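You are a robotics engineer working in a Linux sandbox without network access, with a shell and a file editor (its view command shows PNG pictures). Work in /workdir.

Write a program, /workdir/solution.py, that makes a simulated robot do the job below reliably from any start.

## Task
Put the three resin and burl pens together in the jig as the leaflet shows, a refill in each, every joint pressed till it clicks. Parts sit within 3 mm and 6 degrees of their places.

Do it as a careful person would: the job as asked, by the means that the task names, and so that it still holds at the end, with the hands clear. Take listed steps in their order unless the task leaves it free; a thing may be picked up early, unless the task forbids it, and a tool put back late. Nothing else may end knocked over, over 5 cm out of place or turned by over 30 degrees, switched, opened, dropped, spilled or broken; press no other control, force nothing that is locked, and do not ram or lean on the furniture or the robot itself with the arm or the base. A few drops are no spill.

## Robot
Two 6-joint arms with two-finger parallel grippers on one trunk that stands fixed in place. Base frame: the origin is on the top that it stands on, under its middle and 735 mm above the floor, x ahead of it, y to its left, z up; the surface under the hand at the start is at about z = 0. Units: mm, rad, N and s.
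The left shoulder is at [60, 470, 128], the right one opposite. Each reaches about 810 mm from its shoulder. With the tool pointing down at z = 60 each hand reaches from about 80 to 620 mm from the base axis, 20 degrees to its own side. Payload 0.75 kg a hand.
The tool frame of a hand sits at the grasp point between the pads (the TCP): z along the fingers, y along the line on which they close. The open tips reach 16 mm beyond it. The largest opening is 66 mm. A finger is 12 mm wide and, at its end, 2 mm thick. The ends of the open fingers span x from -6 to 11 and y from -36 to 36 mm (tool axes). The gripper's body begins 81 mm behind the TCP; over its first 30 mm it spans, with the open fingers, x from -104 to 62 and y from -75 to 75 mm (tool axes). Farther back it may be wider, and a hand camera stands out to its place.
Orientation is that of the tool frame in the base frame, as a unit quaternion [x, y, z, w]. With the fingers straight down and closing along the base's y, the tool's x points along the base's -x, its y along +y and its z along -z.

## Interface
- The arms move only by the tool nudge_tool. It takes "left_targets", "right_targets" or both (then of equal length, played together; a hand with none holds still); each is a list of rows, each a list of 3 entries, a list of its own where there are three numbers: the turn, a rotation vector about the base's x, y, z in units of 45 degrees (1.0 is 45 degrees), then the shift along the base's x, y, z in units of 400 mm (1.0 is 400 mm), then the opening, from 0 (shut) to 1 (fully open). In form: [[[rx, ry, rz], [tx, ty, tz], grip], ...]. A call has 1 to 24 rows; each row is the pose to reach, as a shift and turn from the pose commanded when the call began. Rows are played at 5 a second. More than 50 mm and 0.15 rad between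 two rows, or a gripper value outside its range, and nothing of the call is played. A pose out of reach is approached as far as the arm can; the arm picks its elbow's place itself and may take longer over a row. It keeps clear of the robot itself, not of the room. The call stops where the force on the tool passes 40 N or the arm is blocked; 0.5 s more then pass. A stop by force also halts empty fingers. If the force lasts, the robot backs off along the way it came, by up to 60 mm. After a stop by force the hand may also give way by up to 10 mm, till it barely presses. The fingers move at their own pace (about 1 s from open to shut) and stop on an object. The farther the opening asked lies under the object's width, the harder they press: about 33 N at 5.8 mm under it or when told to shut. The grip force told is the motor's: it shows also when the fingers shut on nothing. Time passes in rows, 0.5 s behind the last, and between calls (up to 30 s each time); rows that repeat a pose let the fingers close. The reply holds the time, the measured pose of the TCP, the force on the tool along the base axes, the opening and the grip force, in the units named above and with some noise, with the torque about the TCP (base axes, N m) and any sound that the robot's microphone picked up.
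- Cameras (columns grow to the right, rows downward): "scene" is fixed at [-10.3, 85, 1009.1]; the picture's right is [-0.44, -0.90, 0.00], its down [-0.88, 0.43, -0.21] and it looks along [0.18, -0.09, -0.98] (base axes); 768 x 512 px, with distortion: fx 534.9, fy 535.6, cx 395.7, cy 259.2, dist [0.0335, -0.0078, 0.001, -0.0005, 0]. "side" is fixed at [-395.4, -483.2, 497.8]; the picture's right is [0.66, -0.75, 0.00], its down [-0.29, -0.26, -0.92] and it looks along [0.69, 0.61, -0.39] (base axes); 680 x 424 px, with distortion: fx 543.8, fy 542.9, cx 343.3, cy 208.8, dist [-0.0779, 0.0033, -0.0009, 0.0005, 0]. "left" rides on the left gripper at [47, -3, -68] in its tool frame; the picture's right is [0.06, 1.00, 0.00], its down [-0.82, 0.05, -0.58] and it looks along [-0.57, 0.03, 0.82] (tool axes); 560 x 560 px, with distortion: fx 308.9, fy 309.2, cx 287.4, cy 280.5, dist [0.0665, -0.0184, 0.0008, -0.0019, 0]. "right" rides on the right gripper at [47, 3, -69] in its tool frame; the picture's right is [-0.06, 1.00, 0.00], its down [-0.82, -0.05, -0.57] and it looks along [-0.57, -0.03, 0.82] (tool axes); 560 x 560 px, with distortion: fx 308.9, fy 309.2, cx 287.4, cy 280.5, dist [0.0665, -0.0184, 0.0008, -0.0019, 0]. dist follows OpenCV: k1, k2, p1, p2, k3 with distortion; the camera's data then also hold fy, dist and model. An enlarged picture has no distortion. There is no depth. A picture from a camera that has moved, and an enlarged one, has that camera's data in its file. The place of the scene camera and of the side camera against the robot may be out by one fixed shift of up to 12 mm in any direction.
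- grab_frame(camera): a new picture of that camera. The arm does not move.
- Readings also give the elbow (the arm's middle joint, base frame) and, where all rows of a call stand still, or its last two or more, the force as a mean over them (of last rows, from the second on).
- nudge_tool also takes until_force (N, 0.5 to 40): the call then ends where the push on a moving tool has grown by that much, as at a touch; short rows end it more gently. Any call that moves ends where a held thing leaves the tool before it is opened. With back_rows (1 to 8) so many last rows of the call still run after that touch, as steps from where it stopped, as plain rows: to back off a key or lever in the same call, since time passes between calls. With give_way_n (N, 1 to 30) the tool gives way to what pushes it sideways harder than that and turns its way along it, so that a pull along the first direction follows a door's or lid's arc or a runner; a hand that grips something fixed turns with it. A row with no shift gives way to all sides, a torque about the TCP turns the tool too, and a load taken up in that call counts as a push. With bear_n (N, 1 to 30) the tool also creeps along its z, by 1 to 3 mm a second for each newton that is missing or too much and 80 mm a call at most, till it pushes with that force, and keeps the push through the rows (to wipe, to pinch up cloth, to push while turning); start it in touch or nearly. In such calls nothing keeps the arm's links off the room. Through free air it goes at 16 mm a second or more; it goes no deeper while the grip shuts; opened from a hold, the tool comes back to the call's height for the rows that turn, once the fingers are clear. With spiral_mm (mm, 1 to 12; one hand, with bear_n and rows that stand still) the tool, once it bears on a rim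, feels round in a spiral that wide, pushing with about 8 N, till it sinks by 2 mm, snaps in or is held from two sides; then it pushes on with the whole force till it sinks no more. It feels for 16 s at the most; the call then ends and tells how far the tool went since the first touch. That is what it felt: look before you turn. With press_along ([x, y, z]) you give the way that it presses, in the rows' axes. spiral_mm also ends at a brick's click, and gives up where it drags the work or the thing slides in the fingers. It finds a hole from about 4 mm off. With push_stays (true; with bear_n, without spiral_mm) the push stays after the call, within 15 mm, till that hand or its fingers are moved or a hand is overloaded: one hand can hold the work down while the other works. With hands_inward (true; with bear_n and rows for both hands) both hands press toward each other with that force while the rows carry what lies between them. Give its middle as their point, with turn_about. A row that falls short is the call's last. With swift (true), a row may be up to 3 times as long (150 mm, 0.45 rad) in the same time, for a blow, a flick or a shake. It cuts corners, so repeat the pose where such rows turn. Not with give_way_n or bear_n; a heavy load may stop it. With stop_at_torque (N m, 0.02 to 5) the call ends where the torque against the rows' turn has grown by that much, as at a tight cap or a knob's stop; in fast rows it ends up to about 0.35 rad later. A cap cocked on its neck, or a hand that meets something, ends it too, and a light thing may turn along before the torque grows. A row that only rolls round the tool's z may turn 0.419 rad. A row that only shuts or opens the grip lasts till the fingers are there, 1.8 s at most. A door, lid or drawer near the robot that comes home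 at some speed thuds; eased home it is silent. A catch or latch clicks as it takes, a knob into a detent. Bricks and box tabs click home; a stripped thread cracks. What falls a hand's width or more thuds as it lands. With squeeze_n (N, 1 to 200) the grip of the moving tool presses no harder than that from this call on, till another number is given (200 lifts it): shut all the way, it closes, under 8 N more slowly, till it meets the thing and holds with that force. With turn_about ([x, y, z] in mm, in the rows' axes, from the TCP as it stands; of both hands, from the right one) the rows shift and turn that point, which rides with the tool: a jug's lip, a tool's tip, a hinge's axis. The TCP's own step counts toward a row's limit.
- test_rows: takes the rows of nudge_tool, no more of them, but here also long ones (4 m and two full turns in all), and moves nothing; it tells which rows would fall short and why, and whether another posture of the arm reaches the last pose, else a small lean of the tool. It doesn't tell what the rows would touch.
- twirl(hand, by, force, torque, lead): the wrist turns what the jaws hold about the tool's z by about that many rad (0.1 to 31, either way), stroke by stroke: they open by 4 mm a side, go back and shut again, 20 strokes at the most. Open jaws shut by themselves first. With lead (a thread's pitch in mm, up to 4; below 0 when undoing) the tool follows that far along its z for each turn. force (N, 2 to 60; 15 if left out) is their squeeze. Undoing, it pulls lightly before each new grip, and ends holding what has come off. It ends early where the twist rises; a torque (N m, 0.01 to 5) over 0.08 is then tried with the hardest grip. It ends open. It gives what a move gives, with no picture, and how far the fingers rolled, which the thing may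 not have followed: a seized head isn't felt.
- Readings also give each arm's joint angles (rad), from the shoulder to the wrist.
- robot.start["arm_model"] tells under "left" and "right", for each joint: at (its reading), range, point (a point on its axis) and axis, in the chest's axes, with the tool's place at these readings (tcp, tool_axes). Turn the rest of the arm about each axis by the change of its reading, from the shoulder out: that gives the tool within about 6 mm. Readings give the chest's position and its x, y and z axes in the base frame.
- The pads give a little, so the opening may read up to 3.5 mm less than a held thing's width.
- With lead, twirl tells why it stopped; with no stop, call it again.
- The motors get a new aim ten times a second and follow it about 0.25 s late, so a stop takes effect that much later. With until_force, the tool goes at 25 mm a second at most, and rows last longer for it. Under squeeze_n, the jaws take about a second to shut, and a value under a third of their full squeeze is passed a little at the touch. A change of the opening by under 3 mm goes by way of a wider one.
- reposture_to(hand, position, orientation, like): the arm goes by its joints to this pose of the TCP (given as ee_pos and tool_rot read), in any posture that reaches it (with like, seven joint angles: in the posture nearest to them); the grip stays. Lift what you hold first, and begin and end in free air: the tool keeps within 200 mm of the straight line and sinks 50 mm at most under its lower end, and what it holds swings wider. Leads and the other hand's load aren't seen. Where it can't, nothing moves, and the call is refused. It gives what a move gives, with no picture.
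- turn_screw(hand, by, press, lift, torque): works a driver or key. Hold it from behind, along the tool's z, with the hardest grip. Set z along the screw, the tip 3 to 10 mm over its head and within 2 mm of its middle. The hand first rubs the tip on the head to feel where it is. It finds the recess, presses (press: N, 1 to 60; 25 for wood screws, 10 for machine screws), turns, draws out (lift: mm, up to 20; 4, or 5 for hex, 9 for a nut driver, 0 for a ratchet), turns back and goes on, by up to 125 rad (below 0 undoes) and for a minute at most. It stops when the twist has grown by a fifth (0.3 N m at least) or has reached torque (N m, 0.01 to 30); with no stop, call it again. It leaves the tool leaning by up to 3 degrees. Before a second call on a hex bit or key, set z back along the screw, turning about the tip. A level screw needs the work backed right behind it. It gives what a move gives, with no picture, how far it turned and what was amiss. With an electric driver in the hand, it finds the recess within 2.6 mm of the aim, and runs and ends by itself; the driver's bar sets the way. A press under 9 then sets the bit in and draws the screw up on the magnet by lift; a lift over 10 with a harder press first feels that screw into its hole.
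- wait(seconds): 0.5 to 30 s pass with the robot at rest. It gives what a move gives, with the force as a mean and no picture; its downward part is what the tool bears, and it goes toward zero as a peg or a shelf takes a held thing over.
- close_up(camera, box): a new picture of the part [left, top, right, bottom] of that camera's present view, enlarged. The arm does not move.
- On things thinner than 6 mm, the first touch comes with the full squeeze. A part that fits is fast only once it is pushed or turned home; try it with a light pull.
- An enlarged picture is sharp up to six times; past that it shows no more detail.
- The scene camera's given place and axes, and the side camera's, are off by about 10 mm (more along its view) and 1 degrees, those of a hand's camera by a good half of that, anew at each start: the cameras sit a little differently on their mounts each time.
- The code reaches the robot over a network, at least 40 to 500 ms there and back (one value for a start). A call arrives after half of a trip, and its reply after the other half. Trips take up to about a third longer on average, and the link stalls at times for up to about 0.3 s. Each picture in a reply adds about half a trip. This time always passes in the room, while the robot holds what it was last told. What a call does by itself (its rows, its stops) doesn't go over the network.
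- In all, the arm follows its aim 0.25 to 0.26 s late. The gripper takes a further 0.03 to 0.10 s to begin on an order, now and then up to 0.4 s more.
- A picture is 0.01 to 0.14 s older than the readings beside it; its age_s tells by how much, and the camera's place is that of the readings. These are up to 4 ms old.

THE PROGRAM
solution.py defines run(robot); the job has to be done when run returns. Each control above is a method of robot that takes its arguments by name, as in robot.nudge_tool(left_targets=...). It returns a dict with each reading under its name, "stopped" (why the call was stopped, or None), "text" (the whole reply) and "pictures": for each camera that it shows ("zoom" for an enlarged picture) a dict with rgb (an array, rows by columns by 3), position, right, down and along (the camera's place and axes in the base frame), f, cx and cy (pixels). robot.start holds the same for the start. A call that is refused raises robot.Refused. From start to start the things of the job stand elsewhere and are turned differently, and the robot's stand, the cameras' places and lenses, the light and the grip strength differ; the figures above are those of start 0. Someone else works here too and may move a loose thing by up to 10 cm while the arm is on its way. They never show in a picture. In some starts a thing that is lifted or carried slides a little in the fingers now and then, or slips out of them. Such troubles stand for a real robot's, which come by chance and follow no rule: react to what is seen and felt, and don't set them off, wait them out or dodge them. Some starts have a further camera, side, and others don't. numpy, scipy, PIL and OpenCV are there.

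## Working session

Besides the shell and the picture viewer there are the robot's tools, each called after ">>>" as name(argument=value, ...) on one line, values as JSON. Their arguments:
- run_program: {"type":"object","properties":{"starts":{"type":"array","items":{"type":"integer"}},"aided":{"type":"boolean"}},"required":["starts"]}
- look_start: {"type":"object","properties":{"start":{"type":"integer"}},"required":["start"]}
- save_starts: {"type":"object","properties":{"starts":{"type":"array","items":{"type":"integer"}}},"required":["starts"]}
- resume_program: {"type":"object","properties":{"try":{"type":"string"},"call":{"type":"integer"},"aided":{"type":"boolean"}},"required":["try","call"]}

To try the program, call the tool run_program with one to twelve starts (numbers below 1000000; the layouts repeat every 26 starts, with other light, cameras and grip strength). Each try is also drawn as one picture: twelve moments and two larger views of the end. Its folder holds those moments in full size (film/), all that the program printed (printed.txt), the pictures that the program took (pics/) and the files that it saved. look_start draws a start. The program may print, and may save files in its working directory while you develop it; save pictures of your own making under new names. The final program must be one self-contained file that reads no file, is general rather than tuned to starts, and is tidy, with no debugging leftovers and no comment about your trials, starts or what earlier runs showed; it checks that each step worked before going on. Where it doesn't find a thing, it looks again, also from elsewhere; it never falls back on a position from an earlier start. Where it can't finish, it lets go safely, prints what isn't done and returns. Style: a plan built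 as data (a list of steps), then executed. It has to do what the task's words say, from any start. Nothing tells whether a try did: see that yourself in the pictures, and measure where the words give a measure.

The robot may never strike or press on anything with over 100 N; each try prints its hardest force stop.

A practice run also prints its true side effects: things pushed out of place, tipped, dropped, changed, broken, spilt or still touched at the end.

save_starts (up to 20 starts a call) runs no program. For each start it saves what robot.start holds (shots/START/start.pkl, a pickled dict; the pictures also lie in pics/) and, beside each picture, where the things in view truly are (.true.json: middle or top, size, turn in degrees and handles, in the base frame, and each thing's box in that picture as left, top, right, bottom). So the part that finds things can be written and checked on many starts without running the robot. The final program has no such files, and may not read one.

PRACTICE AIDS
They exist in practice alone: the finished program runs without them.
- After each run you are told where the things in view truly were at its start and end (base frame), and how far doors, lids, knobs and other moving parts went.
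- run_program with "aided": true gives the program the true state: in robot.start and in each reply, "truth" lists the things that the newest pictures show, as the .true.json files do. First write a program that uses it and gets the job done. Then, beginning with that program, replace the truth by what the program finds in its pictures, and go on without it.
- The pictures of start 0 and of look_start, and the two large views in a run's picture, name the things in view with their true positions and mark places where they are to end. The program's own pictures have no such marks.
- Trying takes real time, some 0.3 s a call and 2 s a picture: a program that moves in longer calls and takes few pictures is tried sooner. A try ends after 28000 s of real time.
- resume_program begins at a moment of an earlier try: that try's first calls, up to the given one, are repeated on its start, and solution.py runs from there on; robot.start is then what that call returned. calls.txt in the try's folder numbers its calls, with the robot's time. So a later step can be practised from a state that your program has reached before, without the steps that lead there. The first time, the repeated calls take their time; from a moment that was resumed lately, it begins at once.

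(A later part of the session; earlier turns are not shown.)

```bash
cd /workdir && cat src/l_work.py && cat src/m_run.py
```

```text
# ------------------------------------------------------------------------------------ the work

PRESSES = (3, 6, 9, 12, 14, 16, 18, 20, 23, 26, 29)   # N
HARD = 18   # from this force on, a part may slide in the fingers
FIRM = 26   # no joint stays open under this force
# Where a mouth is felt for: along the camera's view, in which it judges worst, and across it.
PROBES = ((0, 0), (0, 0), (0.7, 0), (-0.7, 0), (0, 0), (0, 0.7), (0, -0.7), (1.5, 0), (-1.5, 0), (0, 0))


class Handler:
    """Takes a part up and puts it down."""

    def __init__(self, bench, kind, pen):
        self.bench, self.kind, self.pen, self.part = bench, kind, pen, bench.part(kind, pen)

    @property
    def arm(self):
        return self.bench.active

    def points(self):
        """Points on the held part."""
        return carry(self.arm.tool @ self.bench.hold, self.kind.shape.hull)

    def fetch(self):
        """Get the part into a hand, in a hold that suits its seat."""
        planner = Planner(self.bench, self.part, self.pen)
        grip = planner.direct(self.part)
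        if grip is None:
            grip, rest = planner.relay()
            self.take(grip)
            self.lift()
            self.put_down(rest)
            grip = Planner(self.bench, self.part, self.pen).direct(self.part)
        self.take(grip)
        self.lift()

    def take(self, grip):
        """Look at the part, reach round it and shut the fingers."""
        def tool():
            return tool_for(part.pose, grip.hold, grip.roll)

        if grip is None:
            raise Trouble("there is no way to take it")
        bench, arm, part = self.bench, grip.arm, self.part
        note("take", str(part), arm.side, getattr(grip, "what", None), "roll", grip.roll, "cost", round(grip.cost, 2))  # DEV
        part.tried += (tool(),)
        arm.grip(grip.opening)
        bench.view(part.middle, 190, heading_of(tool()), [arm], sight=BEFORE, tilt=10)
        least = LIKELY if self.kind.resin and not part.lying else 0.4
        bench.confirm(part, arm, 2, least)
        bench.travel(arm, advanced(tool(), -HOVER))
        bench.confirm(part, arm, 1.2, least)
        arm.line(advanced(tool(), -3), 3)
        arm.line(tool(), 1)
        if not arm.settle(tool(), aside=0.9) and np.linalg.norm((arm.tool - tool())[:3, 3]) > 3:
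            raise Trouble("the hand does not get there")
        hold = inverse(arm.tool) @ rolled(part.pose, 0 if self.kind is CAP else grip.roll)
        pinch = carry(inverse(hold), PINCH)[2]
        arm.grip(0)
        note("width", arm.width, "hold error", step_between(grip.hold, hold)[3:])  # DEV
        if not -4.5 < arm.width - 2 * self.kind.shape.radius_at(pinch) < 2 or arm.width < 2:
            raise Trouble("the grip missed")
        bench.held, bench.holder = part, arm
        bench.hold = shifted(hold, (0, -carry(hold, UP * pinch)[1], 0))

    def lift(self):
        part, way = self.part, self.part.pose[:3, 2] if self.part.racked else UP
        self.arm.line(shifted(self.arm.tool, way * rise(part)), 2.5, free=False)

    def let_go(self):
        """Open the fingers round the held part, which stays where it is, and draw the hand back."""
        bench, arm = self.bench, self.arm
        if bench.held:
            self.part.pose, self.part.racked = arm.tool @ bench.hold, False
        arm.grip(2 * self.kind.shape.radius + RELEASE)
        bench.held = bench.holder = None
        arm.line(advanced(arm.tool, -HOVER), 3)
        arm.command = None

    def recover(self):
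        """See what the hand still holds, and get it clear of the work."""
        bench, arm = self.bench, self.arm
        if bench.held:
            arm.grip(0)
            if arm.width < 2:
                self.part.lose(carry(arm.tool, PINCH))
                bench.held = bench.holder = None
        if bench.held and not self.part.fitted:
            arm.line(shifted(arm.tool, UP * 35), 3, free=False)
        elif arm not in bench.parked:
            self.let_go()

    def set_aside(self):
        """Lower the held part to a free spot, as flat as the hand can, and let it go there."""
        bench, arm = self.bench, self.arm
        tool = Planner(bench, self.part, self.pen).spare_place(arm, bench.hold)
        bench.travel(arm, shifted(tool, UP * 20))
        arm.line(tool, 2, free=False)
        self.let_go()
        self.part.lose()

    def put_down(self, rest):
        """Put the held part down on a rest, from which it can be taken in another hold."""
        bench, arm = self.bench, self.arm
        heading = heading_of(tool_for(rest.frame, bench.hold, rest.roll))
        bench.view(rest.frame[:3, 3], 190, heading, [arm], sight=ASIDE)
        bench.measure_hold(arm.close_up(self.points()), 2.5)
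        tool = tool_for(rest.frame, bench.hold, rest.roll)
        bench.travel(arm, shifted(tool, UP * 20))
        arm.line(shifted(tool, UP * 3), 2)
        arm.inch(arm.lift_step(tool[2, 3] - 1.5 - arm.tool[2, 3]))
        self.let_go()
        self.part.pose = rest.frame


class Fitter(Handler):
    """Puts a part into its seat."""

    def __init__(self, bench, kind, pen):
        super().__init__(bench, kind, pen)
        below = [part for part in bench.pen(pen) if part is not self.part and part.kind is not REFILL]
        self.base = below[-1] if below else None
        self.joints = sum(part.kind.tight > 0 for part in (*below, self.part))
        self.roll = 0

    @property
    def upright(self):
        return self.bench.upright(self.kind, self.pen)

    @property
    def seat(self):
        """Where the part belongs in its pen, as that leans now."""
        frame = advanced(self.base.pose, self.kind.seat - self.base.kind.seat) if self.base else self.upright
        return frame_along(frame[:3, 3], frame[:3, 2], self.bench.jig[:3, 0])

    @property
    def end(self):
        """The part's lower end, in the tool's frame."""
        return self.bench.hold[:3, 3]

    def tool(self, seat, height):
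        return tool_for(advanced(seat, height), self.bench.hold, self.roll)

    def offset(self, seat):
        """Where the part's lower end is, as seen from a seat."""
        return carry(inverse(seat), carry(self.arm.tool, self.end))

    def clicked(self):
        self.part.snapped |= any(arm.clicks > 0 for arm in self.bench.arms)
        return self.bench.clicks_in(self.pen, self.joints) == self.joints

    def measure_hold(self, slip):
        """Measure the hold with the part in its pen."""
        self.bench.measure_hold(self.arm.close_up(self.points()), slip, self.kind.sunk)

    def fit(self):
        """Do what is still to be done for the part, from wherever it is."""
        if self.part.pose is None:
            Finder(self.bench, self.part, self.pen).find()
        if not self.part.fitted:
            if not self.bench.held:
                self.fetch()
                note("checkpoint", self.bench, str(self.part) + " held")  # DEV
            self.insert()
        if self.kind is REFILL:
            self.let_sink()
        else:
            self.secure()

    def insert(self):
        self.approach()
        for mouth in sorted({self.kind.entry, self.kind.tight} - {0}, reverse=True):
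            for probe in PROBES:
                self.aim(mouth, probe)
                if self.press() if mouth == self.kind.tight else self.enter():
                    break
                self.raise_to(mouth + 5)
            else:
                raise Trouble("it does not go in")
        self.part.fitted = True

    def raise_to(self, height):
        for _ in range(3):
            if self.offset(self.seat)[2] < height - 2:
                self.arm.inch(self.arm.lift_step(height + 1 - self.offset(self.seat)[2]))

    def choose_roll(self):
        obstacles = self.bench.obstacles(but=self.bench.pen(self.pen))
        seat = advanced(self.seat, 3 if self.kind is NIB else 0)   # a nib may drop the last bit
        cost, self.roll = best_roll(self.arm, self.part, seat, self.bench.hold, obstacles)
        note("put", "roll", self.roll, "cost", round(cost, 2))  # DEV
        return cost < math.inf

    def approach(self):
        """Look at the jig, the pen and the held part, and go over the seat."""
        bench, arm = self.bench, self.arm
        self.choose_roll()
        _, picture = bench.view(carry(self.seat, UP * self.kind.entry), 230 if self.kind is REFILL else 190,
                                heading_of(self.tool(self.seat, 0)), [arm], sight=ASIDE, tilt=12)
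        if not bench.measure_hold(arm.close_up(self.points()), 2.5):
            raise Trouble("it sits badly in the fingers")
        bench.screen(picture, bench.jig[:3, 3])
        jig_shows = bench.find_jig(picture)
        if not (bench.measure(self.base, arm.close_up(self.base.surface()), 1.5) if self.base else jig_shows):
            bench.find_jig(bench.view(bench.jig[:3, 3], 350, 0, [arm], sight=ASIDE)[1], 40)
            raise Trouble("its pen is not as it was")
        if not self.choose_roll():
            raise Trouble("it sits badly in the fingers")
        self.part.tried += (self.tool(self.seat, 0),)
        tilt = 180 - lean(bench.hold)
        bench.travel(arm, self.tool(self.seat, self.kind.entry + np.interp(tilt, (10, 45), (24, 12))))

    def look(self, wander):
        """Measure the held part and the pen under it in one picture.  Tells whether the pen showed."""
        bench = self.bench
        mouth = self.base.surface() if self.base else carry(self.seat, UP * self.kind.entry) + 12 * np.eye(3)
        picture = self.arm.close_up(np.vstack([self.points(), mouth]))
        if not bench.measure_hold(picture, 0.6 * wander):
            raise Trouble("it slid in the fingers")
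        return not self.base or bench.measure(self.base, picture, wander)

    def aim(self, mouth, probe):
        """Bring the part's lower end to where the shoulder's swing will take it into a mouth of the pen."""
        def tool(height):
            swing = arm.slopes(arm.q, self.end)[:, 1]
            # Round the refill, the short barrel can bring a toppled pen back upright.
            righting = kind is SHORT and mouth == kind.tight and tries < 2 and lean(self.seat) > 1.2
            return shifted(self.tool(self.upright if righting else self.seat, mouth),
                           aside + height * swing / swing[2])

        arm, kind = self.arm, self.kind
        aside = turn(UP * math.radians(heading_of(arm.tool))) @ (probe[0] - 0.7 * (kind is REFILL), probe[1], 0)
        if kind is CAP and mouth == kind.entry:
            aside = aside - 1.5 * rolled(self.seat, self.roll)[:3, 0]   # so that the clip passes the barrel's top
        leeway = 0.6 if mouth == kind.tight or kind is REFILL else 1.2
        for tries in range(5):
            if not self.look(0.5 if tries else 1.0) and tries:
                raise Trouble("its pen is not as it was")
            height = self.offset(self.seat)[2] - mouth
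            miss = np.linalg.norm(carry(arm.tool, self.end) - carry(tool(height), self.end))
            askew = lean(inverse(self.upright) @ arm.tool @ self.bench.hold) > 1.3 + 0.4 * tries
            note("aim", round(miss, 1), round(height, 1), "askew" * askew)  # DEV
            if miss < leeway + 0.12 * tries and 1 < height < 6.5 and not askew:
                break
            if height > 11 or askew:
                upright = self.tool(self.upright, mouth)
                arm.line(shifted(upright, carry(tool(8), self.end) - carry(upright, self.end)), 2)
            arm.settle(tool(4), self.end, 1.0 if height > 11 else leeway, 2.2)

    def sink(self, mouth, depth):
        """Lower the part into a mouth in steps too short to push hard.  Returns how deep it got."""
        def deep():
            return mouth - self.offset(self.seat)[2]

        stalls = 0
        while deep() < depth and stalls < (3 if deep() > 2 else 2 if deep() < -1 else 1):
            before = max(deep(), 0)
            self.arm.inch(self.arm.lift_step(deep() - min(before + 7, depth + 4) - 2 * stalls))
            note("dip", self.offset(self.seat) - UP * mouth)  # DEV
            stalls = stalls + 1 if deep() < before + 1.5 else 0
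        return deep()

    def enter(self):
        """Lower the part where it goes without force.  Tells whether it went in."""
        arm, kind = self.arm, self.kind
        if self.sink(kind.entry, 6) < 4.2:
            return False
        if kind is REFILL:
            picture = arm.close_up(np.vstack([self.points(), self.base.surface()]))
            self.bench.measure(self.base, picture, 1.0)
            if (np.linalg.norm(self.offset(self.seat)[:2]) > 3.5
                    or not fills_bore(picture, arm.tool @ self.bench.hold, self.base.pose)):
                return False
            arm.line(self.tool(self.seat if lean(self.seat) < 1 else self.upright, kind.entry - 20), 2, free=False)
        if kind is NIB:
            arm.line(self.tool(self.upright, 2), 2, free=False)
        return True

    def press(self, least=0):
        """Push the part along the pen with more and more force, and with so many newtons at least.

        Tells whether it went in.
        """
        arm, kind, extra = self.arm, self.kind, np.zeros(6)
        aimed, above = arm.tool, self.offset(self.seat)[2]

        def bear(force):
            height = self.offset(self.seat)[2]
            if height > kind.tight - 3:
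                goal, axis = shifted(aimed, self.seat[:3, 2] * (height - above)), self.seat[:3, 2]
            else:
                goal, axis = self.tool(self.upright, height), UP
            miss = arm.bear(goal, self.end, -force * axis, extra)
            note("bear", force, self.offset(self.upright), np.degrees((arm.tool @ self.bench.hold)[:2, 2]), miss * 1e3, arm.width)  # DEV
            extra[:] = extra + 0.3 * miss if force > 5 else 0

        if self.sink(kind.tight, 0.1) < -2.5:
            return False
        for force in PRESSES:
            if force == HARD:
                self.measure_hold(1.5)
            height = self.offset(self.seat)[2]
            if height < -7 or (force > 9 and height > kind.tight - 2):
                break
            bear(force)
            if not self.clicked() and self.part.snapped and force >= FIRM and self.offset(self.upright)[2] < 0.5:
                self.bench.clicks[self.pen] = self.joints   # sounds that come close together can be miscounted
            if self.clicked() and force >= least:
                for eased in (force + 2, force, 3, 0):
                    bear(eased)
                if self.clicked():
                    return True
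        extra[:] = 0
        bear(0)
        return self.clicked() or self.offset(self.seat)[2] < kind.tight - 3

    def retake(self):
        """Take hold of the part where it is in its pen."""
        grip = Planner(self.bench, self.part, self.pen).direct(self.part)
        self.take(grip)
        self.roll = grip.roll
        if self.kind is CAP:
            self.choose_roll()

    def let_sink(self):
        """Let the refill slide down the pen, and see that it gets to the bottom."""
        bench, part = self.bench, self.part
        if not bench.held and carry(inverse(self.seat), part.pose[:3, 3])[2] > 3:
            self.retake()
            self.arm.inch(self.arm.lift_step(5))
        if bench.held:
            self.let_go()
        if not Finder(bench, part, self.pen).in_pen(heading_of(self.arm.tool), [self.arm]):
            part.lose()
            raise Trouble("it is not in its pen")
        note("refill at", carry(inverse(self.seat), part.pose[:3, 3]))  # DEV
        if carry(inverse(self.seat), part.pose[:3, 3])[2] > 3:
            raise Trouble("it has not sunk")

    def gapes(self):
        """Whether the part stands too high.  The cap does so as soon as any joint is open."""
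        return carry(inverse(self.upright), self.part.pose[:3, 3])[2] > (0.25 if self.kind is CAP else 3)

    def stands_well(self):
        """Whether the part stands straight enough: a cap for good, another one for the next step."""
        top = UP * self.kind.shape.length
        off = carry(inverse(self.upright), carry(self.part.pose, top)) - top
        twist = math.degrees(step_between(self.upright, self.part.pose)[2]) * (self.kind is CAP)
        note("stands", off, round(twist, 1))  # DEV
        return np.linalg.norm(off[:2]) < (2 if self.kind is CAP else 4) and abs(twist) < 4 and not self.gapes()

    def straighten(self):
        """Stand the pen upright.  It is lifted a little for that, as its tip would stick and bend it."""
        def inch_to(height):
            arm.inch(arm.lift_step(height - self.offset(self.upright)[2]))

        arm = self.arm
        self.measure_hold(1.0)
        resting = -0.3 if self.clicked() else max(-0.3, self.offset(self.upright)[2])
        goal = self.tool(self.upright, resting + 1.8)
        inch_to(resting + 1.8)
        if np.linalg.norm(step_between(arm.tool, goal)[:3]) > math.radians(1.2):
            arm.line(shifted(goal, UP), 1.5, free=False)
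        arm.settle(goal, self.end, aside=0.7 if self.kind is CAP else 1.2, upward=1.2)
        inch_to(resting)
        note("straight", self.offset(self.upright), np.degrees((arm.tool @ self.bench.hold)[:2, 2]))  # DEV

    def secure(self):
        """Let go with the joint fast and the pen upright; take hold again as long as either is amiss."""
        bench, part = self.bench, self.part
        for attempt in range(4):
            gaping = not bench.held and self.gapes()
            if not bench.held:
                self.retake()
            for tries in range(3):
                self.straighten()
                if tries == 2 or not self.kind.tight or (self.clicked() and not gaping):
                    break
                gaping = not self.press(least=6)
            self.let_go()
            part.pose = rolled(self.upright, self.roll if self.kind is CAP else 0)
            bench.confirm(part, self.arm, 1.5)
            if self.clicked() and (self.stands_well() or attempt == 3):
                return
        raise Trouble("it has not clicked")

    def check(self):
        """Look at the finished pen from afar, and set it straight if it leans."""
        bench = self.bench
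        _, picture = bench.view(self.part.middle, 170, 0, bench.arms, sight=BEFORE, tilt=12)
        bench.screen(picture, bench.jig[:3, 3])
        bench.find_jig(picture)
        bench.confirm(self.part, self.arm, 1.5)
        if not (self.stands_well() and self.clicked()):
            self.secure()


# ------------------------------------------------------------------------------------ the plan

# The leaflet's steps, each for all three pens, and then a last look at each pen.
PLAN = ([(Fitter.fit, kind, pen) for kind in (NIB, LONG, BAND, REFILL, SHORT, CAP) for pen in PENS]
        + [(Fitter.check, CAP, pen) for pen in PENS])
ATTEMPTS, SEARCHES = 6, 2   # for each step


def attempted(action, robot):
    """Do something; returns the trouble that it ran into, or None."""
    try:
        action()
    except (Trouble, robot.Refused, ValueError, cv2.error) as trouble:
        if not isinstance(trouble, Trouble): import traceback, sys; traceback.print_exc(file=sys.stdout)  # DEV
        return trouble
    return None


def perform(bench, action, kind, pen):
    """Carry out a step of the plan, with fresh attempts after troubles.  Returns the last trouble."""
    if bench.held not in (None, bench.part(kind, pen)):
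        return Trouble("a hand is full")
    searches = 0
    for attempt in range(1, ATTEMPTS + 1):
        fitter = Fitter(bench, kind, pen)
        note("checkpoint", bench, str(fitter.part) + " " + action.__name__)  # DEV
        trouble = attempted(lambda: (action if fitter.part.fitted else Fitter.fit)(fitter), bench.robot)
        if trouble is None:
            break
        print("TROUBLE", fitter.part, trouble)  # DEV
        note("checkpoint", bench, "trouble")  # DEV
        attempted(fitter.recover, bench.robot)
        if bench.held and attempt % 3 == 0:
            attempted(fitter.set_aside, bench.robot)
        searches += isinstance(trouble, Missing)
        if searches == SEARCHES:
            break
    return trouble


def work(bench):
    """Go through the plan; a pen whose step fails is left as it is.  Returns what is not done."""
    undone = {}
    for action, kind, pen in PLAN:
        if "STATE" in globals() and action is Fitter.fit and bench.part(kind, pen).fitted and bench.held is not bench.part(kind, pen): continue  # DEV
        trouble = None if pen in undone else perform(bench, action, kind, pen)
        if trouble:
            undone[pen] = f"the {pen} pen, from its {kind.name} on ({trouble})"
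    return list(undone.values())


def run(robot):
    bench = Bench(robot)
    trouble = attempted(Survey(bench).run, robot)
    undone = [f"all three pens ({trouble})"] if trouble else work(bench)
    for arm in bench.arms:
        attempted(lambda: bench.park(arm), robot)
    print("Not done: " + "; ".join(undone) + "." if undone else "All three pens are done.")
```

```bash
cd /workdir && cat src/k_seek.py && cat src/f_shapes.py
```

```text
# ------------------------------------------------------------------------------------ seeking

SURE, LIKELY = 0.72, 0.5   # scores of a recognised part
STAR = np.vstack([np.eye(3), -np.eye(3)])


class Missing(Trouble):
    """A part has been looked for everywhere in vain."""


class Search:
    """Looks over the work area for missing parts."""

    def __init__(self, bench, missing, near):
        self.bench, self.scores, self.near = bench, dict.fromkeys(missing, 0.0), np.asarray(near)

    def views(self):
        """Points to look at, each with a distance and a heading: from ahead, from the sides, from ahead."""
        def nearest_first(xs, ys):
            return sorted(product(xs, ys, [BOARD_TOP]), key=lambda point: np.linalg.norm(point - self.near))

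        return ([(point, 330, 0) for point in nearest_first([-10], (-330, -110, 110, 330))]
                + [(point, 260, -70 * np.sign(point[1]))
                   for point in nearest_first((-130, 90), (-300, -100, 100, 300))]
                + [(point, 330, 0) for point in nearest_first((-100, 100), (-380, -200, 0, 200, 380))])

    def sweep(self, views, sight, study=lambda picture: True):
        """Go through views until the parts are found and the study of the pictures is content."""
        for count, view in enumerate(views):
            try:
                arm, picture = self.bench.view(*view, self.bench.arms, sight=sight)
            except Trouble:
                note("no view", view)  # DEV
                continue
            if arm.calibrated:
                content = study(picture)
                self.spot(arm, picture)
                if content and min(self.scores.values()) > (SURE if count < 4 else LIKELY + 0.05):
                    break
        for part, score in self.scores.items():
            if score < LIKELY:
                part.pose = None

    def spot(self, arm, picture):
        """Look closely at whatever in the picture may be one of the parts."""
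        bench, scores = self.bench, self.scores
        for colour in {part.colour for part in scores}:
            sought = [part for part in scores if part.colour == colour]
            known = [part for part in bench.placed() if scores.get(part, 1) > SURE]
            for point in self.candidates(picture, sought[0], known):
                if all(scores[part] > SURE for part in sought):
                    break
                zoom = arm.close_up(point + (90 if sought[0].kind is REFILL else 48) * STAR)
                bench.screen(zoom, point, [part for part in bench.parts if part not in known])
                kinds = (LONG, SHORT) if sought[0].kind.resin else [sought[0].kind]
                score, frame, kind = max(((*recognise(zoom, zoom.project(point), kind, colour), kind)
                                          for kind in kinds), key=lambda scored: scored[0])
                note("spot", colour, kind.name, round(score, 2), point, frame if frame is None else (Part(kind, colour, frame).middle, round(lean(frame))))  # DEV
                if frame is not None: zoom.entry["fits"].append((f"{colour} {kind.name}", frame)); zoom.entry["score"] = score  # DEV
                for part in sought:
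                    if part.kind is kind and score > max(scores[part], 0.35):
                        scores[part], part.pose = score, frame

    def candidates(self, picture, part, known):
        """Places where something looks like a part and is none of the known things."""
        bench = self.bench
        things = [carry(bench.jig, box_points((DOT_X - 6, y - 6, JIG_TOP), (DOT_X + 6, y + 6, JIG_TOP), 12))
                  for y in STATION_Y]
        if part.kind.resin:
            mask = resin_mask(picture, part.colour)
            things += [other.surface() for other in known if other.colour == part.colour and other.kind.resin]
        elif part.kind is REFILL:
            mask = resin_mask(picture, "blue")
            things += [other.surface() for other in known]
        else:
            mask = odd_mask(picture)
            things += [other.surface() for other in known]
            things += [box_points(low, high, 999) for low, high, _ in (*RACKS, *LABELS)]
            things += [carry(bench.jig, box_points(low, high, 999)) for low, high, _ in JIG]
            things += [box_points((x - radius, y - radius, BOARD_TOP), (x + radius, y + radius, top), 99)
                       for x, y, radius, top in PEGS + POSTS]
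        for points in things:
            if carry(inverse(picture.pose), points)[:, 2].min() > 12:
                mask &= 1 - picture.patch(picture.project(points), 3)
        points = [picture.on_level(pixel, 30)[0] for pixel in blobs(mask, 12 if part.kind is REFILL else 25)]
        if not part.kind.resin:
            points = [point for point in (*points[:14], np.r_[self.near[:2], 30]) if abs(point[1]) < 380]
            points.sort(key=lambda point: np.linalg.norm((point - self.near)[:2]))
        return [point for point in points if self.in_work_area(point) and picture.shows(picture.project(point))
                and np.linalg.norm(point - picture.pose[:3, 3]) < 520][:4]

    def in_work_area(self, point):
        if self.bench.leaflet is not None:
            _, across, before = carry(inverse(self.bench.leaflet), point)
            if before < 4 and abs(across) < 205:
                return False
        return np.all((point[:2] > WORK_AREA[0]) & (point[:2] < WORK_AREA[1]))


class Survey:
    """Finds the jig, the leaflet and every part at the start, and tells their colours."""

    def __init__(self, bench):
        self.bench, self.leaflets = bench, []
        self.racked = {(kind, y): Part(kind, "", pose((kind.rack[0], kind.rack[1] * y, kind.rack[2])), racked=True)
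                       for kind in (NIB, BAND, CAP, REFILL) for y in RACK_Y}
        self.colours = {key: [] for key in (*self.racked, *STATION_Y)}

    def run(self):
        bench = self.bench
        bench.find_bench()
        search = Search(bench, bench.parts, (0, -400, 0))
        bench.parts += self.racked.values()
        search.sweep(search.views(), BETWEEN, self.study)
        if not all(self.colours.values()):
            raise Trouble("the jig or a rack is not in sight")
        self.name_colours({key: np.median(found, axis=0) for key, found in self.colours.items()})

    def study(self, picture):
        """Take from a picture what it shows of the leaflet, the jig and the racks.  Tells whether all is known."""
        bench = self.bench
        self.leaflets.append(find_leaflet(picture))
        best = max(self.leaflets, key=lambda match: match.found * match.share)
        if best.share > 0.5 and best.found > 70:
            bench.leaflet = best.pose
        samples = {key: carry(part.pose, part.kind.shape.surface(part.kind.pinches[0] - 3, part.kind.pinches[0] + 1)
                              * (0.6, 0.6, 1)) for key, part in self.racked.items()}
        if bench.find_jig(picture, 2.0 if any(self.colours[y] for y in STATION_Y) else 15.0):
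            samples.update({y: carry(bench.jig, [(DOT_X + dx, y + dy, JIG_TOP) for dx in (-2, 2) for dy in (-2, 2)])
                            for y in STATION_Y})
        for key, points in samples.items():
            colour = colour_of(picture, points)
            if colour is not None:
                self.colours[key].append(colour)
        return bench.leaflet is not None and all(self.colours.values())

    def name_colours(self, colour):
        """Give each pen the hole by its dot, and each racked part its metal."""
        note("colours", {(key if key in STATION_Y else (key[0].name, key[1])): c.round() for key, c in colour.items()})  # DEV
        self.bench.stations = dict(zip(PENS, max(permutations(STATION_Y), key=lambda order: sum(
            min(0.1, tint(colour[y], resin)) for y, resin in zip(order, PENS)))))
        for kind in (NIB, BAND, CAP):
            gold = min(RACK_Y, key=lambda y: chroma(colour[kind, y])[1] - np.log(colour[kind, y].mean()) / 4)
            black, silver = sorted(set(RACK_Y) - {gold}, key=lambda y: colour[kind, y].mean())
            for y, metal in ((gold, "gold"), (silver, "silver"), (black, "black")):
                self.racked[kind, y].colour = metal
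        for y, resin in zip(RACK_Y, PENS):
            self.racked[REFILL, y].colour = resin


class Finder:
    """Looks for a part that has gone missing."""

    def __init__(self, bench, part, pen):
        self.bench, self.part, self.kind, self.pen = bench, part, part.kind, pen

    def find(self):
        """Look in its pen, at the place where it rested last, round where it was lost, and everywhere."""
        bench, part = self.bench, self.part
        search = Search(bench, [part], (0, 0, 0) if part.last is None else part.lost_at)
        views = search.views()
        if part.last is not None:
            over_pen = np.linalg.norm((part.lost_at - bench.upright(self.kind, self.pen)[:3, 3])[:2]) < 25
            if (over_pen and self.in_pen(0, bench.arms)) or self.where_it_was():
                return
            views[:0] = [((*part.lost_at[:2], BOARD_TOP), 250, heading) for heading in (0, 60, -60)]
        part.racked = False
        for arm in bench.arms:
            arm.opening = WIDEST
        search.sweep(views, BEFORE)
        if part.pose is None:
            raise Missing("it is nowhere in sight")

    def where_it_was(self):
        """Look at its last resting place once more, from the side."""
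        bench, part = self.bench, self.part
        if part.last[2, 3] > (self.kind.rack[2] if part.racked else BOARD_TOP + self.kind.shape.radius) + 5:
            return False
        part.pose, lost_at = part.last, part.lost_at
        try:
            arm, _ = bench.view(part.middle, 190, 45 - 90 * (part.middle[1] > 0), bench.arms, sight=BEFORE, tilt=24)
            bench.confirm(part, arm, 3, LIKELY + 0.05)
        except Trouble:
            part.pose, part.lost_at = None, lost_at
        return part.pose is not None

    def in_pen(self, heading, arms):
        """Look whether it is in its pen, at whatever height."""
        bench, part, kind = self.bench, self.part, self.kind
        below = [other for other in bench.pen(self.pen) if other is not part and other.kind is not REFILL]
        part.pose, part.fitted, part.racked = bench.upright(kind, self.pen), True, False
        span = [carry(part.pose, UP * height) for height in (kind.entry - 40, kind.shape.length + kind.entry / 2)]
        arm, _ = bench.view(np.mean(span, axis=0), 190, heading, arms, sight=BEFORE, tilt=36)
        picture = arm.close_up(np.vstack([point + 12 * STAR for point in span]))
        if below:
            bench.measure(below[-1], picture, 1.5)
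        seat = advanced(below[-1].pose, kind.seat - below[-1].kind.seat) if below else part.pose
        seat = frame_along(seat[:3, 3], seat[:3, 2], bench.jig[:3, 0])
        for height in range(0, 70, 5) if kind is REFILL else range(0, int(kind.tight) + 1, 4):
            part.pose = advanced(seat, height)
            if (kind is not REFILL or is_blue(picture, part.pose)) and bench.measure(part, picture, 1.5):
                return True
        part.pose, part.fitted = None, False
        return False


# ------------------------------------------------------------------------------------ the parts

class Shape:
    """A turned part: (height, radius) from its lower end to its upper, the bores of its ends, the
    heights of lines round it, the block of a clip, and the heights between which it mirrors."""

    def __init__(self, profile, bores=(0.0, 0.0), lines=(), clip=None, mirrors=(0, 0)):
        self.profile, self.bores, self.lines, self.clip = np.array(profile, float), bores, lines, clip
        self.mirrors = mirrors
        self.length, self.radius = self.profile[-1, 0], self.profile[:, 1].max()

    def radius_at(self, heights):
        return np.interp(heights, *self.profile.T, left=0, right=0)

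    def covers(self, points, eye):
        """Which points the part hides from the eye; both are given in the part's frame."""
        steps = np.r_[0.5, 1, 2, 3:40:1.5, 40:160:4]
        path = points[:, None] + unit(eye - points)[:, None] * steps[:, None]
        return (np.hypot(path[..., 0], path[..., 1]) < self.radius_at(path[..., 2]) - 0.25).any(1)

    def surface(self, low=-99.0, high=999.0):
        """Points on the part's surface between two heights."""
        heights = np.linspace(max(low, 0), min(high, self.length), 9)
        angles = np.linspace(0, 2 * math.pi, 12, endpoint=False)
        return np.array([(radius * math.cos(angle), radius * math.sin(angle), height)
                         for height, radius in zip(heights, self.radius_at(heights)) for angle in angles])

    @property
    def hull(self):
        """Points on the whole part, with its clip."""
        return np.vstack([self.surface(), *(product(*zip(*self.clip[:2])) if self.clip else ())])

    def outline(self, eye, floor=-99.0):
        """The edges that show from the eye, where all below a height is hidden."""
        gap = min(1.5, self.radius / 4)
        ring = np.vstack([(0, 0), self.profile, (self.length, 0)])
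        run = np.diff(ring, axis=0)
        normals = unit(np.column_stack([run[:, 0], -run[:, 1]]))
        far, bearing = math.hypot(eye[0], eye[1]) + 1e-6, math.atan2(eye[1], eye[0])
        pieces = []

        def add(angles, z, r, along, keep, contrast=PAINTED):
            c, s, zero = np.cos(angles), np.sin(angles), np.zeros_like(angles)
            tangents = np.column_stack([along[0] * c - along[1] * s, along[0] * s + along[1] * c,
                                        along[2] + zero])
            points = np.column_stack([r * c, r * s, z + zero])
            pieces.append((points[keep], tangents[keep], np.tile(contrast, (keep.sum(), 1))))

        for (z, r), (dz, dr) in zip(ring, run):
            cosine = (r + dr / dz * (eye[2] - z)) / far if dz > 1.2 else 2.0
            if abs(cosine) < 0.98:
                shares = np.arange(0.5, max(1, round(dz / gap))) / max(1, round(dz / gap))
                for side in (1, -1):
                    add(np.full(len(shares), bearing + side * math.acos(cosine)), z + dz * shares,
                        r + dr * shares, side * unit(np.array([dr, 0, dz])), shares > 0)
        for (z, r), below, above in zip(self.profile, normals, normals[1:]):
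            corner = below[0] * above[1] - below[1] * above[0]
            if corner > 0.15 and r > 0.5:
                angles = np.linspace(0, 2 * math.pi, round(6 * r / gap) + 6, endpoint=False)
                facing = [n[0] * (far * np.cos(angles - bearing) - r) + n[1] * (eye[2] - z) > 0
                          for n in (below, above)]
                crease = corner > 0.5 and r > 3
                add(angles, z, r, (0, 1, 0), facing[0] | facing[1] if crease else facing[0] != facing[1])
        for z in self.lines:
            angles = bearing + np.linspace(-1.1, 1.1, 9)
            add(angles, z, self.radius_at(z), (0, 1, 0), far * np.cos(angles - bearing) > self.radius)
        for z, bore, side in ((0.0, self.bores[0], -1), (self.length, self.bores[1], 1)):
            if bore and side * (eye[2] - z) > 0.15 * far:
                angles = np.linspace(0, 2 * math.pi, 24, endpoint=False)
                add(angles, z, bore, (0, side, 0), angles >= 0, DARKER)
        if self.clip:
            clip = Blocks([self.clip], gap=gap)(eye)
            pieces.append((clip.points, clip.tangents, 0 * clip.contrast))
        points, tangents, contrast = (np.vstack(column) for column in zip(*pieces))
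        shown = (~self.covers(points, eye) & ~behind([self.clip] if self.clip else [], points, eye)
                 & ((points[:, 2] <= self.mirrors[0]) | (points[:, 2] >= self.mirrors[1]))
                 & ((points[:, 2] > floor) | (np.hypot(*points[:, :2].T) > self.radius + 1)))
        return Outline(points[shown], tangents[shown], contrast[shown])


@dataclass(frozen=True)
class Kind:
    name: str
    shape: Shape
    seat: float           # height of its lower end in the finished pen
    entry: float          # how far above its seat it meets the pen
    tight: float          # how far above its seat the pressing begins; 0 if it is just set in
    pinches: tuple        # heights at which it may be held, the best first
    shoulder: float = 0   # what lies below this height ends up inside the pen
    resin: tuple = None   # the heights between which it is resin
    rack: tuple = None    # x, sign of y, and z of its places on the board, and how deep it sits there

    @property
    def sunk(self):
        """The height below which it is hidden in its pen."""
        return -99.0 if self.resin else self.shoulder or self.entry


NIB = Kind("nib", Shape([(0, 1.9), (12, 6.0), (16, 6.45), (28.2, 6.6), (28.21, 7.0), (34, 7.0),
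                         (34.01, 4.2), (40.5, 4.2), (42, 3.6)], (0, 3.0)),
           HOLE_FLOOR, 24, 0, (32.5,), rack=(-RACK_X, 1, 20.0, 21.2))
LONG = Kind("long barrel", Shape([(0, 6.95), (14, 7.58), (28, 7.98), (43, 8.05), (58, 7.77)], (4.5, 4.5)),
            62, 8, 8, (42, 34, 51, 24, 14), resin=(0, 43))
BAND = Kind("band", Shape([(0, 3.6), (1.5, 4.2), (8, 4.2), (8.01, 7.8), (9.5, 8.3), (18.5, 8.3), (20, 7.8),
                           (20.01, 4.2), (32.5, 4.2), (34, 3.6)], (3.0, 3.0), (11.9, 12.85, 15.9, 16.85)),
            112, 8, 8, (15.5, 18), 8, rack=(RACK_X, 1, 21.0, 8.0))
BLUE_END = (90, 98)
REFILL = Kind("refill", Shape([(0, 0.5), (3.5, 1.2), (5.3, 2.6), (90, 2.6), (97.1, 2.6), (98, 1.9)],
                              lines=(90,), mirrors=(9, 90)),
              62, 84, 0, (70, 50, 40), rack=(RACK_X, -1, 22.0, 30.0))
SHORT = Kind("short barrel", Shape([(0, 7.8), (14, 8.08), (28, 7.8), (42, 7.0)], (4.5, 4.5)),
             132, 28, 14, (27, 35, 18, 10), resin=(10, 42))
CAP = Kind("clip cap", Shape([(0, 3.6), (1.5, 4.2), (8, 4.2), (8.01, 7.2), (16.7, 7.2), (20.1, 6.0), (22, 0.1)],
                             clip=((-10.65, -2.2, -23), (-9.5, 2.2, 12.7), PAINTED)),
           166, 31, 8, (14.5,), 8, rack=(-RACK_X, -1, 47.3, 8.0))


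@dataclass(eq=False)
class Part:
    kind: Kind
    colour: str
    pose: np.ndarray = None    # z along its axis, from its lower end; None while it is missing
    last: np.ndarray = None    # the pose in which it rested before it went missing
    lost_at: np.ndarray = None
    racked: bool = False
    fitted: bool = False
    snapped: bool = False      # whether a click was heard while it was pressed
    tried: tuple = ()          # poses of the tool with which it has been worked on

    def __str__(self):
        return f"{self.colour} {self.kind.name}"

    @property
    def lying(self):
        return lean(self.pose) > 45

    @property
    def middle(self):
        return carry(self.pose, (0, 0, self.kind.shape.length / 2))

    def surface(self):
        return carry(self.pose, self.kind.shape.hull)

    def lose(self, point=None):
        self.lost_at = self.middle if point is None else point
        self.last, self.pose, self.fitted = self.pose, None, False

    def staleness(self, tool):
        """How often the tool has been in about this pose for it."""
        steps = [step_between(before, tool) for before in self.tried]
        return sum(np.linalg.norm(step[:3]) < 0.3 and np.linalg.norm(step[3:]) < 20 for step in steps)
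```

```bash
cd /workdir && ls runs/059_start132/pics | tail -22; tail -45 runs/059_start132/calls.txt | cut -c1-260; ls runs/059_start136/pics | tail -22; tail -45 runs/059_start136/calls.txt | cut -c1-260
```

```text
481_right.json
481_right.png
482_zoom.json
482_zoom.png
483_zoom.json
483_zoom.png
485_zoom.json
485_zoom.png
488_zoom.json
488_zoom.png
497_zoom.json
497_zoom.png
503_zoom.json
503_zoom.png
518_zoom.json
518_zoom.png
527_zoom.json
527_zoom.png
533_right.json
533_right.png
534_zoom.json
534_zoom.png
437 776.7 s close_up
438 779.4 s nudge_tool
439 781.4 s nudge_tool
440 783.5 s nudge_tool
441 785.4 s nudge_tool
442 787.6 s nudge_tool
443 789.5 s nudge_tool
444 791.4 s nudge_tool
445 793.2 s nudge_tool
446 793.4 s close_up
447 796.3 s nudge_tool
448 798.4 s nudge_tool
449 800.4 s nudge_tool
450 802.5 s nudge_tool
451 802.7 s close_up
452 805.6 s nudge_tool
453 807.9 s nudge_tool
454 809.8 s nudge_tool
455 812.0 s nudge_tool
456 813.9 s nudge_tool
457 816.2 s nudge_tool
458 818.4 s nudge_tool
459 820.5 s nudge_tool
460 822.8 s nudge_tool
461 824.7 s nudge_tool
462 826.9 s nudge_tool
463 828.8 s nudge_tool
464 830.7 s nudge_tool
465 832.9 s nudge_tool
466 833.1 s close_up
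467 835.6 s nudge_tool
468 837.7 s nudge_tool
469 839.8 s nudge_tool
470 841.8 s nudge_tool
471 843.7 s nudge_tool
472 847.0 s nudge_tool
473 849.4 s nudge_tool
474 849.6 s close_up
475 852.3 s nudge_tool
476 853.6 s nudge_tool
477 856.9 s nudge_tool
478 857.8 s reposture_to
479 859.8 s nudge_tool
480 860.0 s grab_frame
481 860.3 s close_up
502_zoom.json
502_zoom.png
504_zoom.json
504_zoom.png
511_right.json
511_right.png
512_zoom.json
512_zoom.png
513_zoom.json
513_zoom.png
515_zoom.json
515_zoom.png
522_zoom.json
522_zoom.png
529_zoom.json
529_zoom.png
532_zoom.json
532_zoom.png
538_right.json
538_right.png
539_zoom.json
539_zoom.png
443 792.4 s nudge_tool
444 793.6 s nudge_tool
445 797.0 s nudge_tool
446 797.1 s close_up
447 798.4 s reposture_to
448 799.7 s nudge_tool
449 804.1 s nudge_tool
450 804.3 s grab_frame
451 804.5 s close_up
452 806.7 s nudge_tool
453 806.8 s close_up
454 810.0 s nudge_tool
455 812.0 s nudge_tool
456 814.1 s nudge_tool
457 815.5 s nudge_tool
458 820.4 s nudge_tool
459 823.8 s nudge_tool
460 823.9 s grab_frame
461 824.1 s close_up
462 824.5 s close_up
463 826.6 s nudge_tool
464 826.8 s close_up
465 830.0 s nudge_tool
466 832.1 s nudge_tool
467 834.1 s nudge_tool
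468 836.0 s nudge_tool
469 838.0 s nudge_tool
470 838.1 s close_up
471 840.6 s nudge_tool
472 842.7 s nudge_tool
473 844.7 s nudge_tool
474 846.6 s nudge_tool
475 848.4 s nudge_tool
476 850.3 s nudge_tool
477 850.4 s close_up
478 853.9 s nudge_tool
479 856.5 s nudge_tool
480 856.6 s close_up
481 859.4 s nudge_tool
482 860.7 s nudge_tool
483 864.0 s nudge_tool
484 864.8 s reposture_to
485 867.3 s nudge_tool
486 867.4 s grab_frame
487 867.6 s close_up
```

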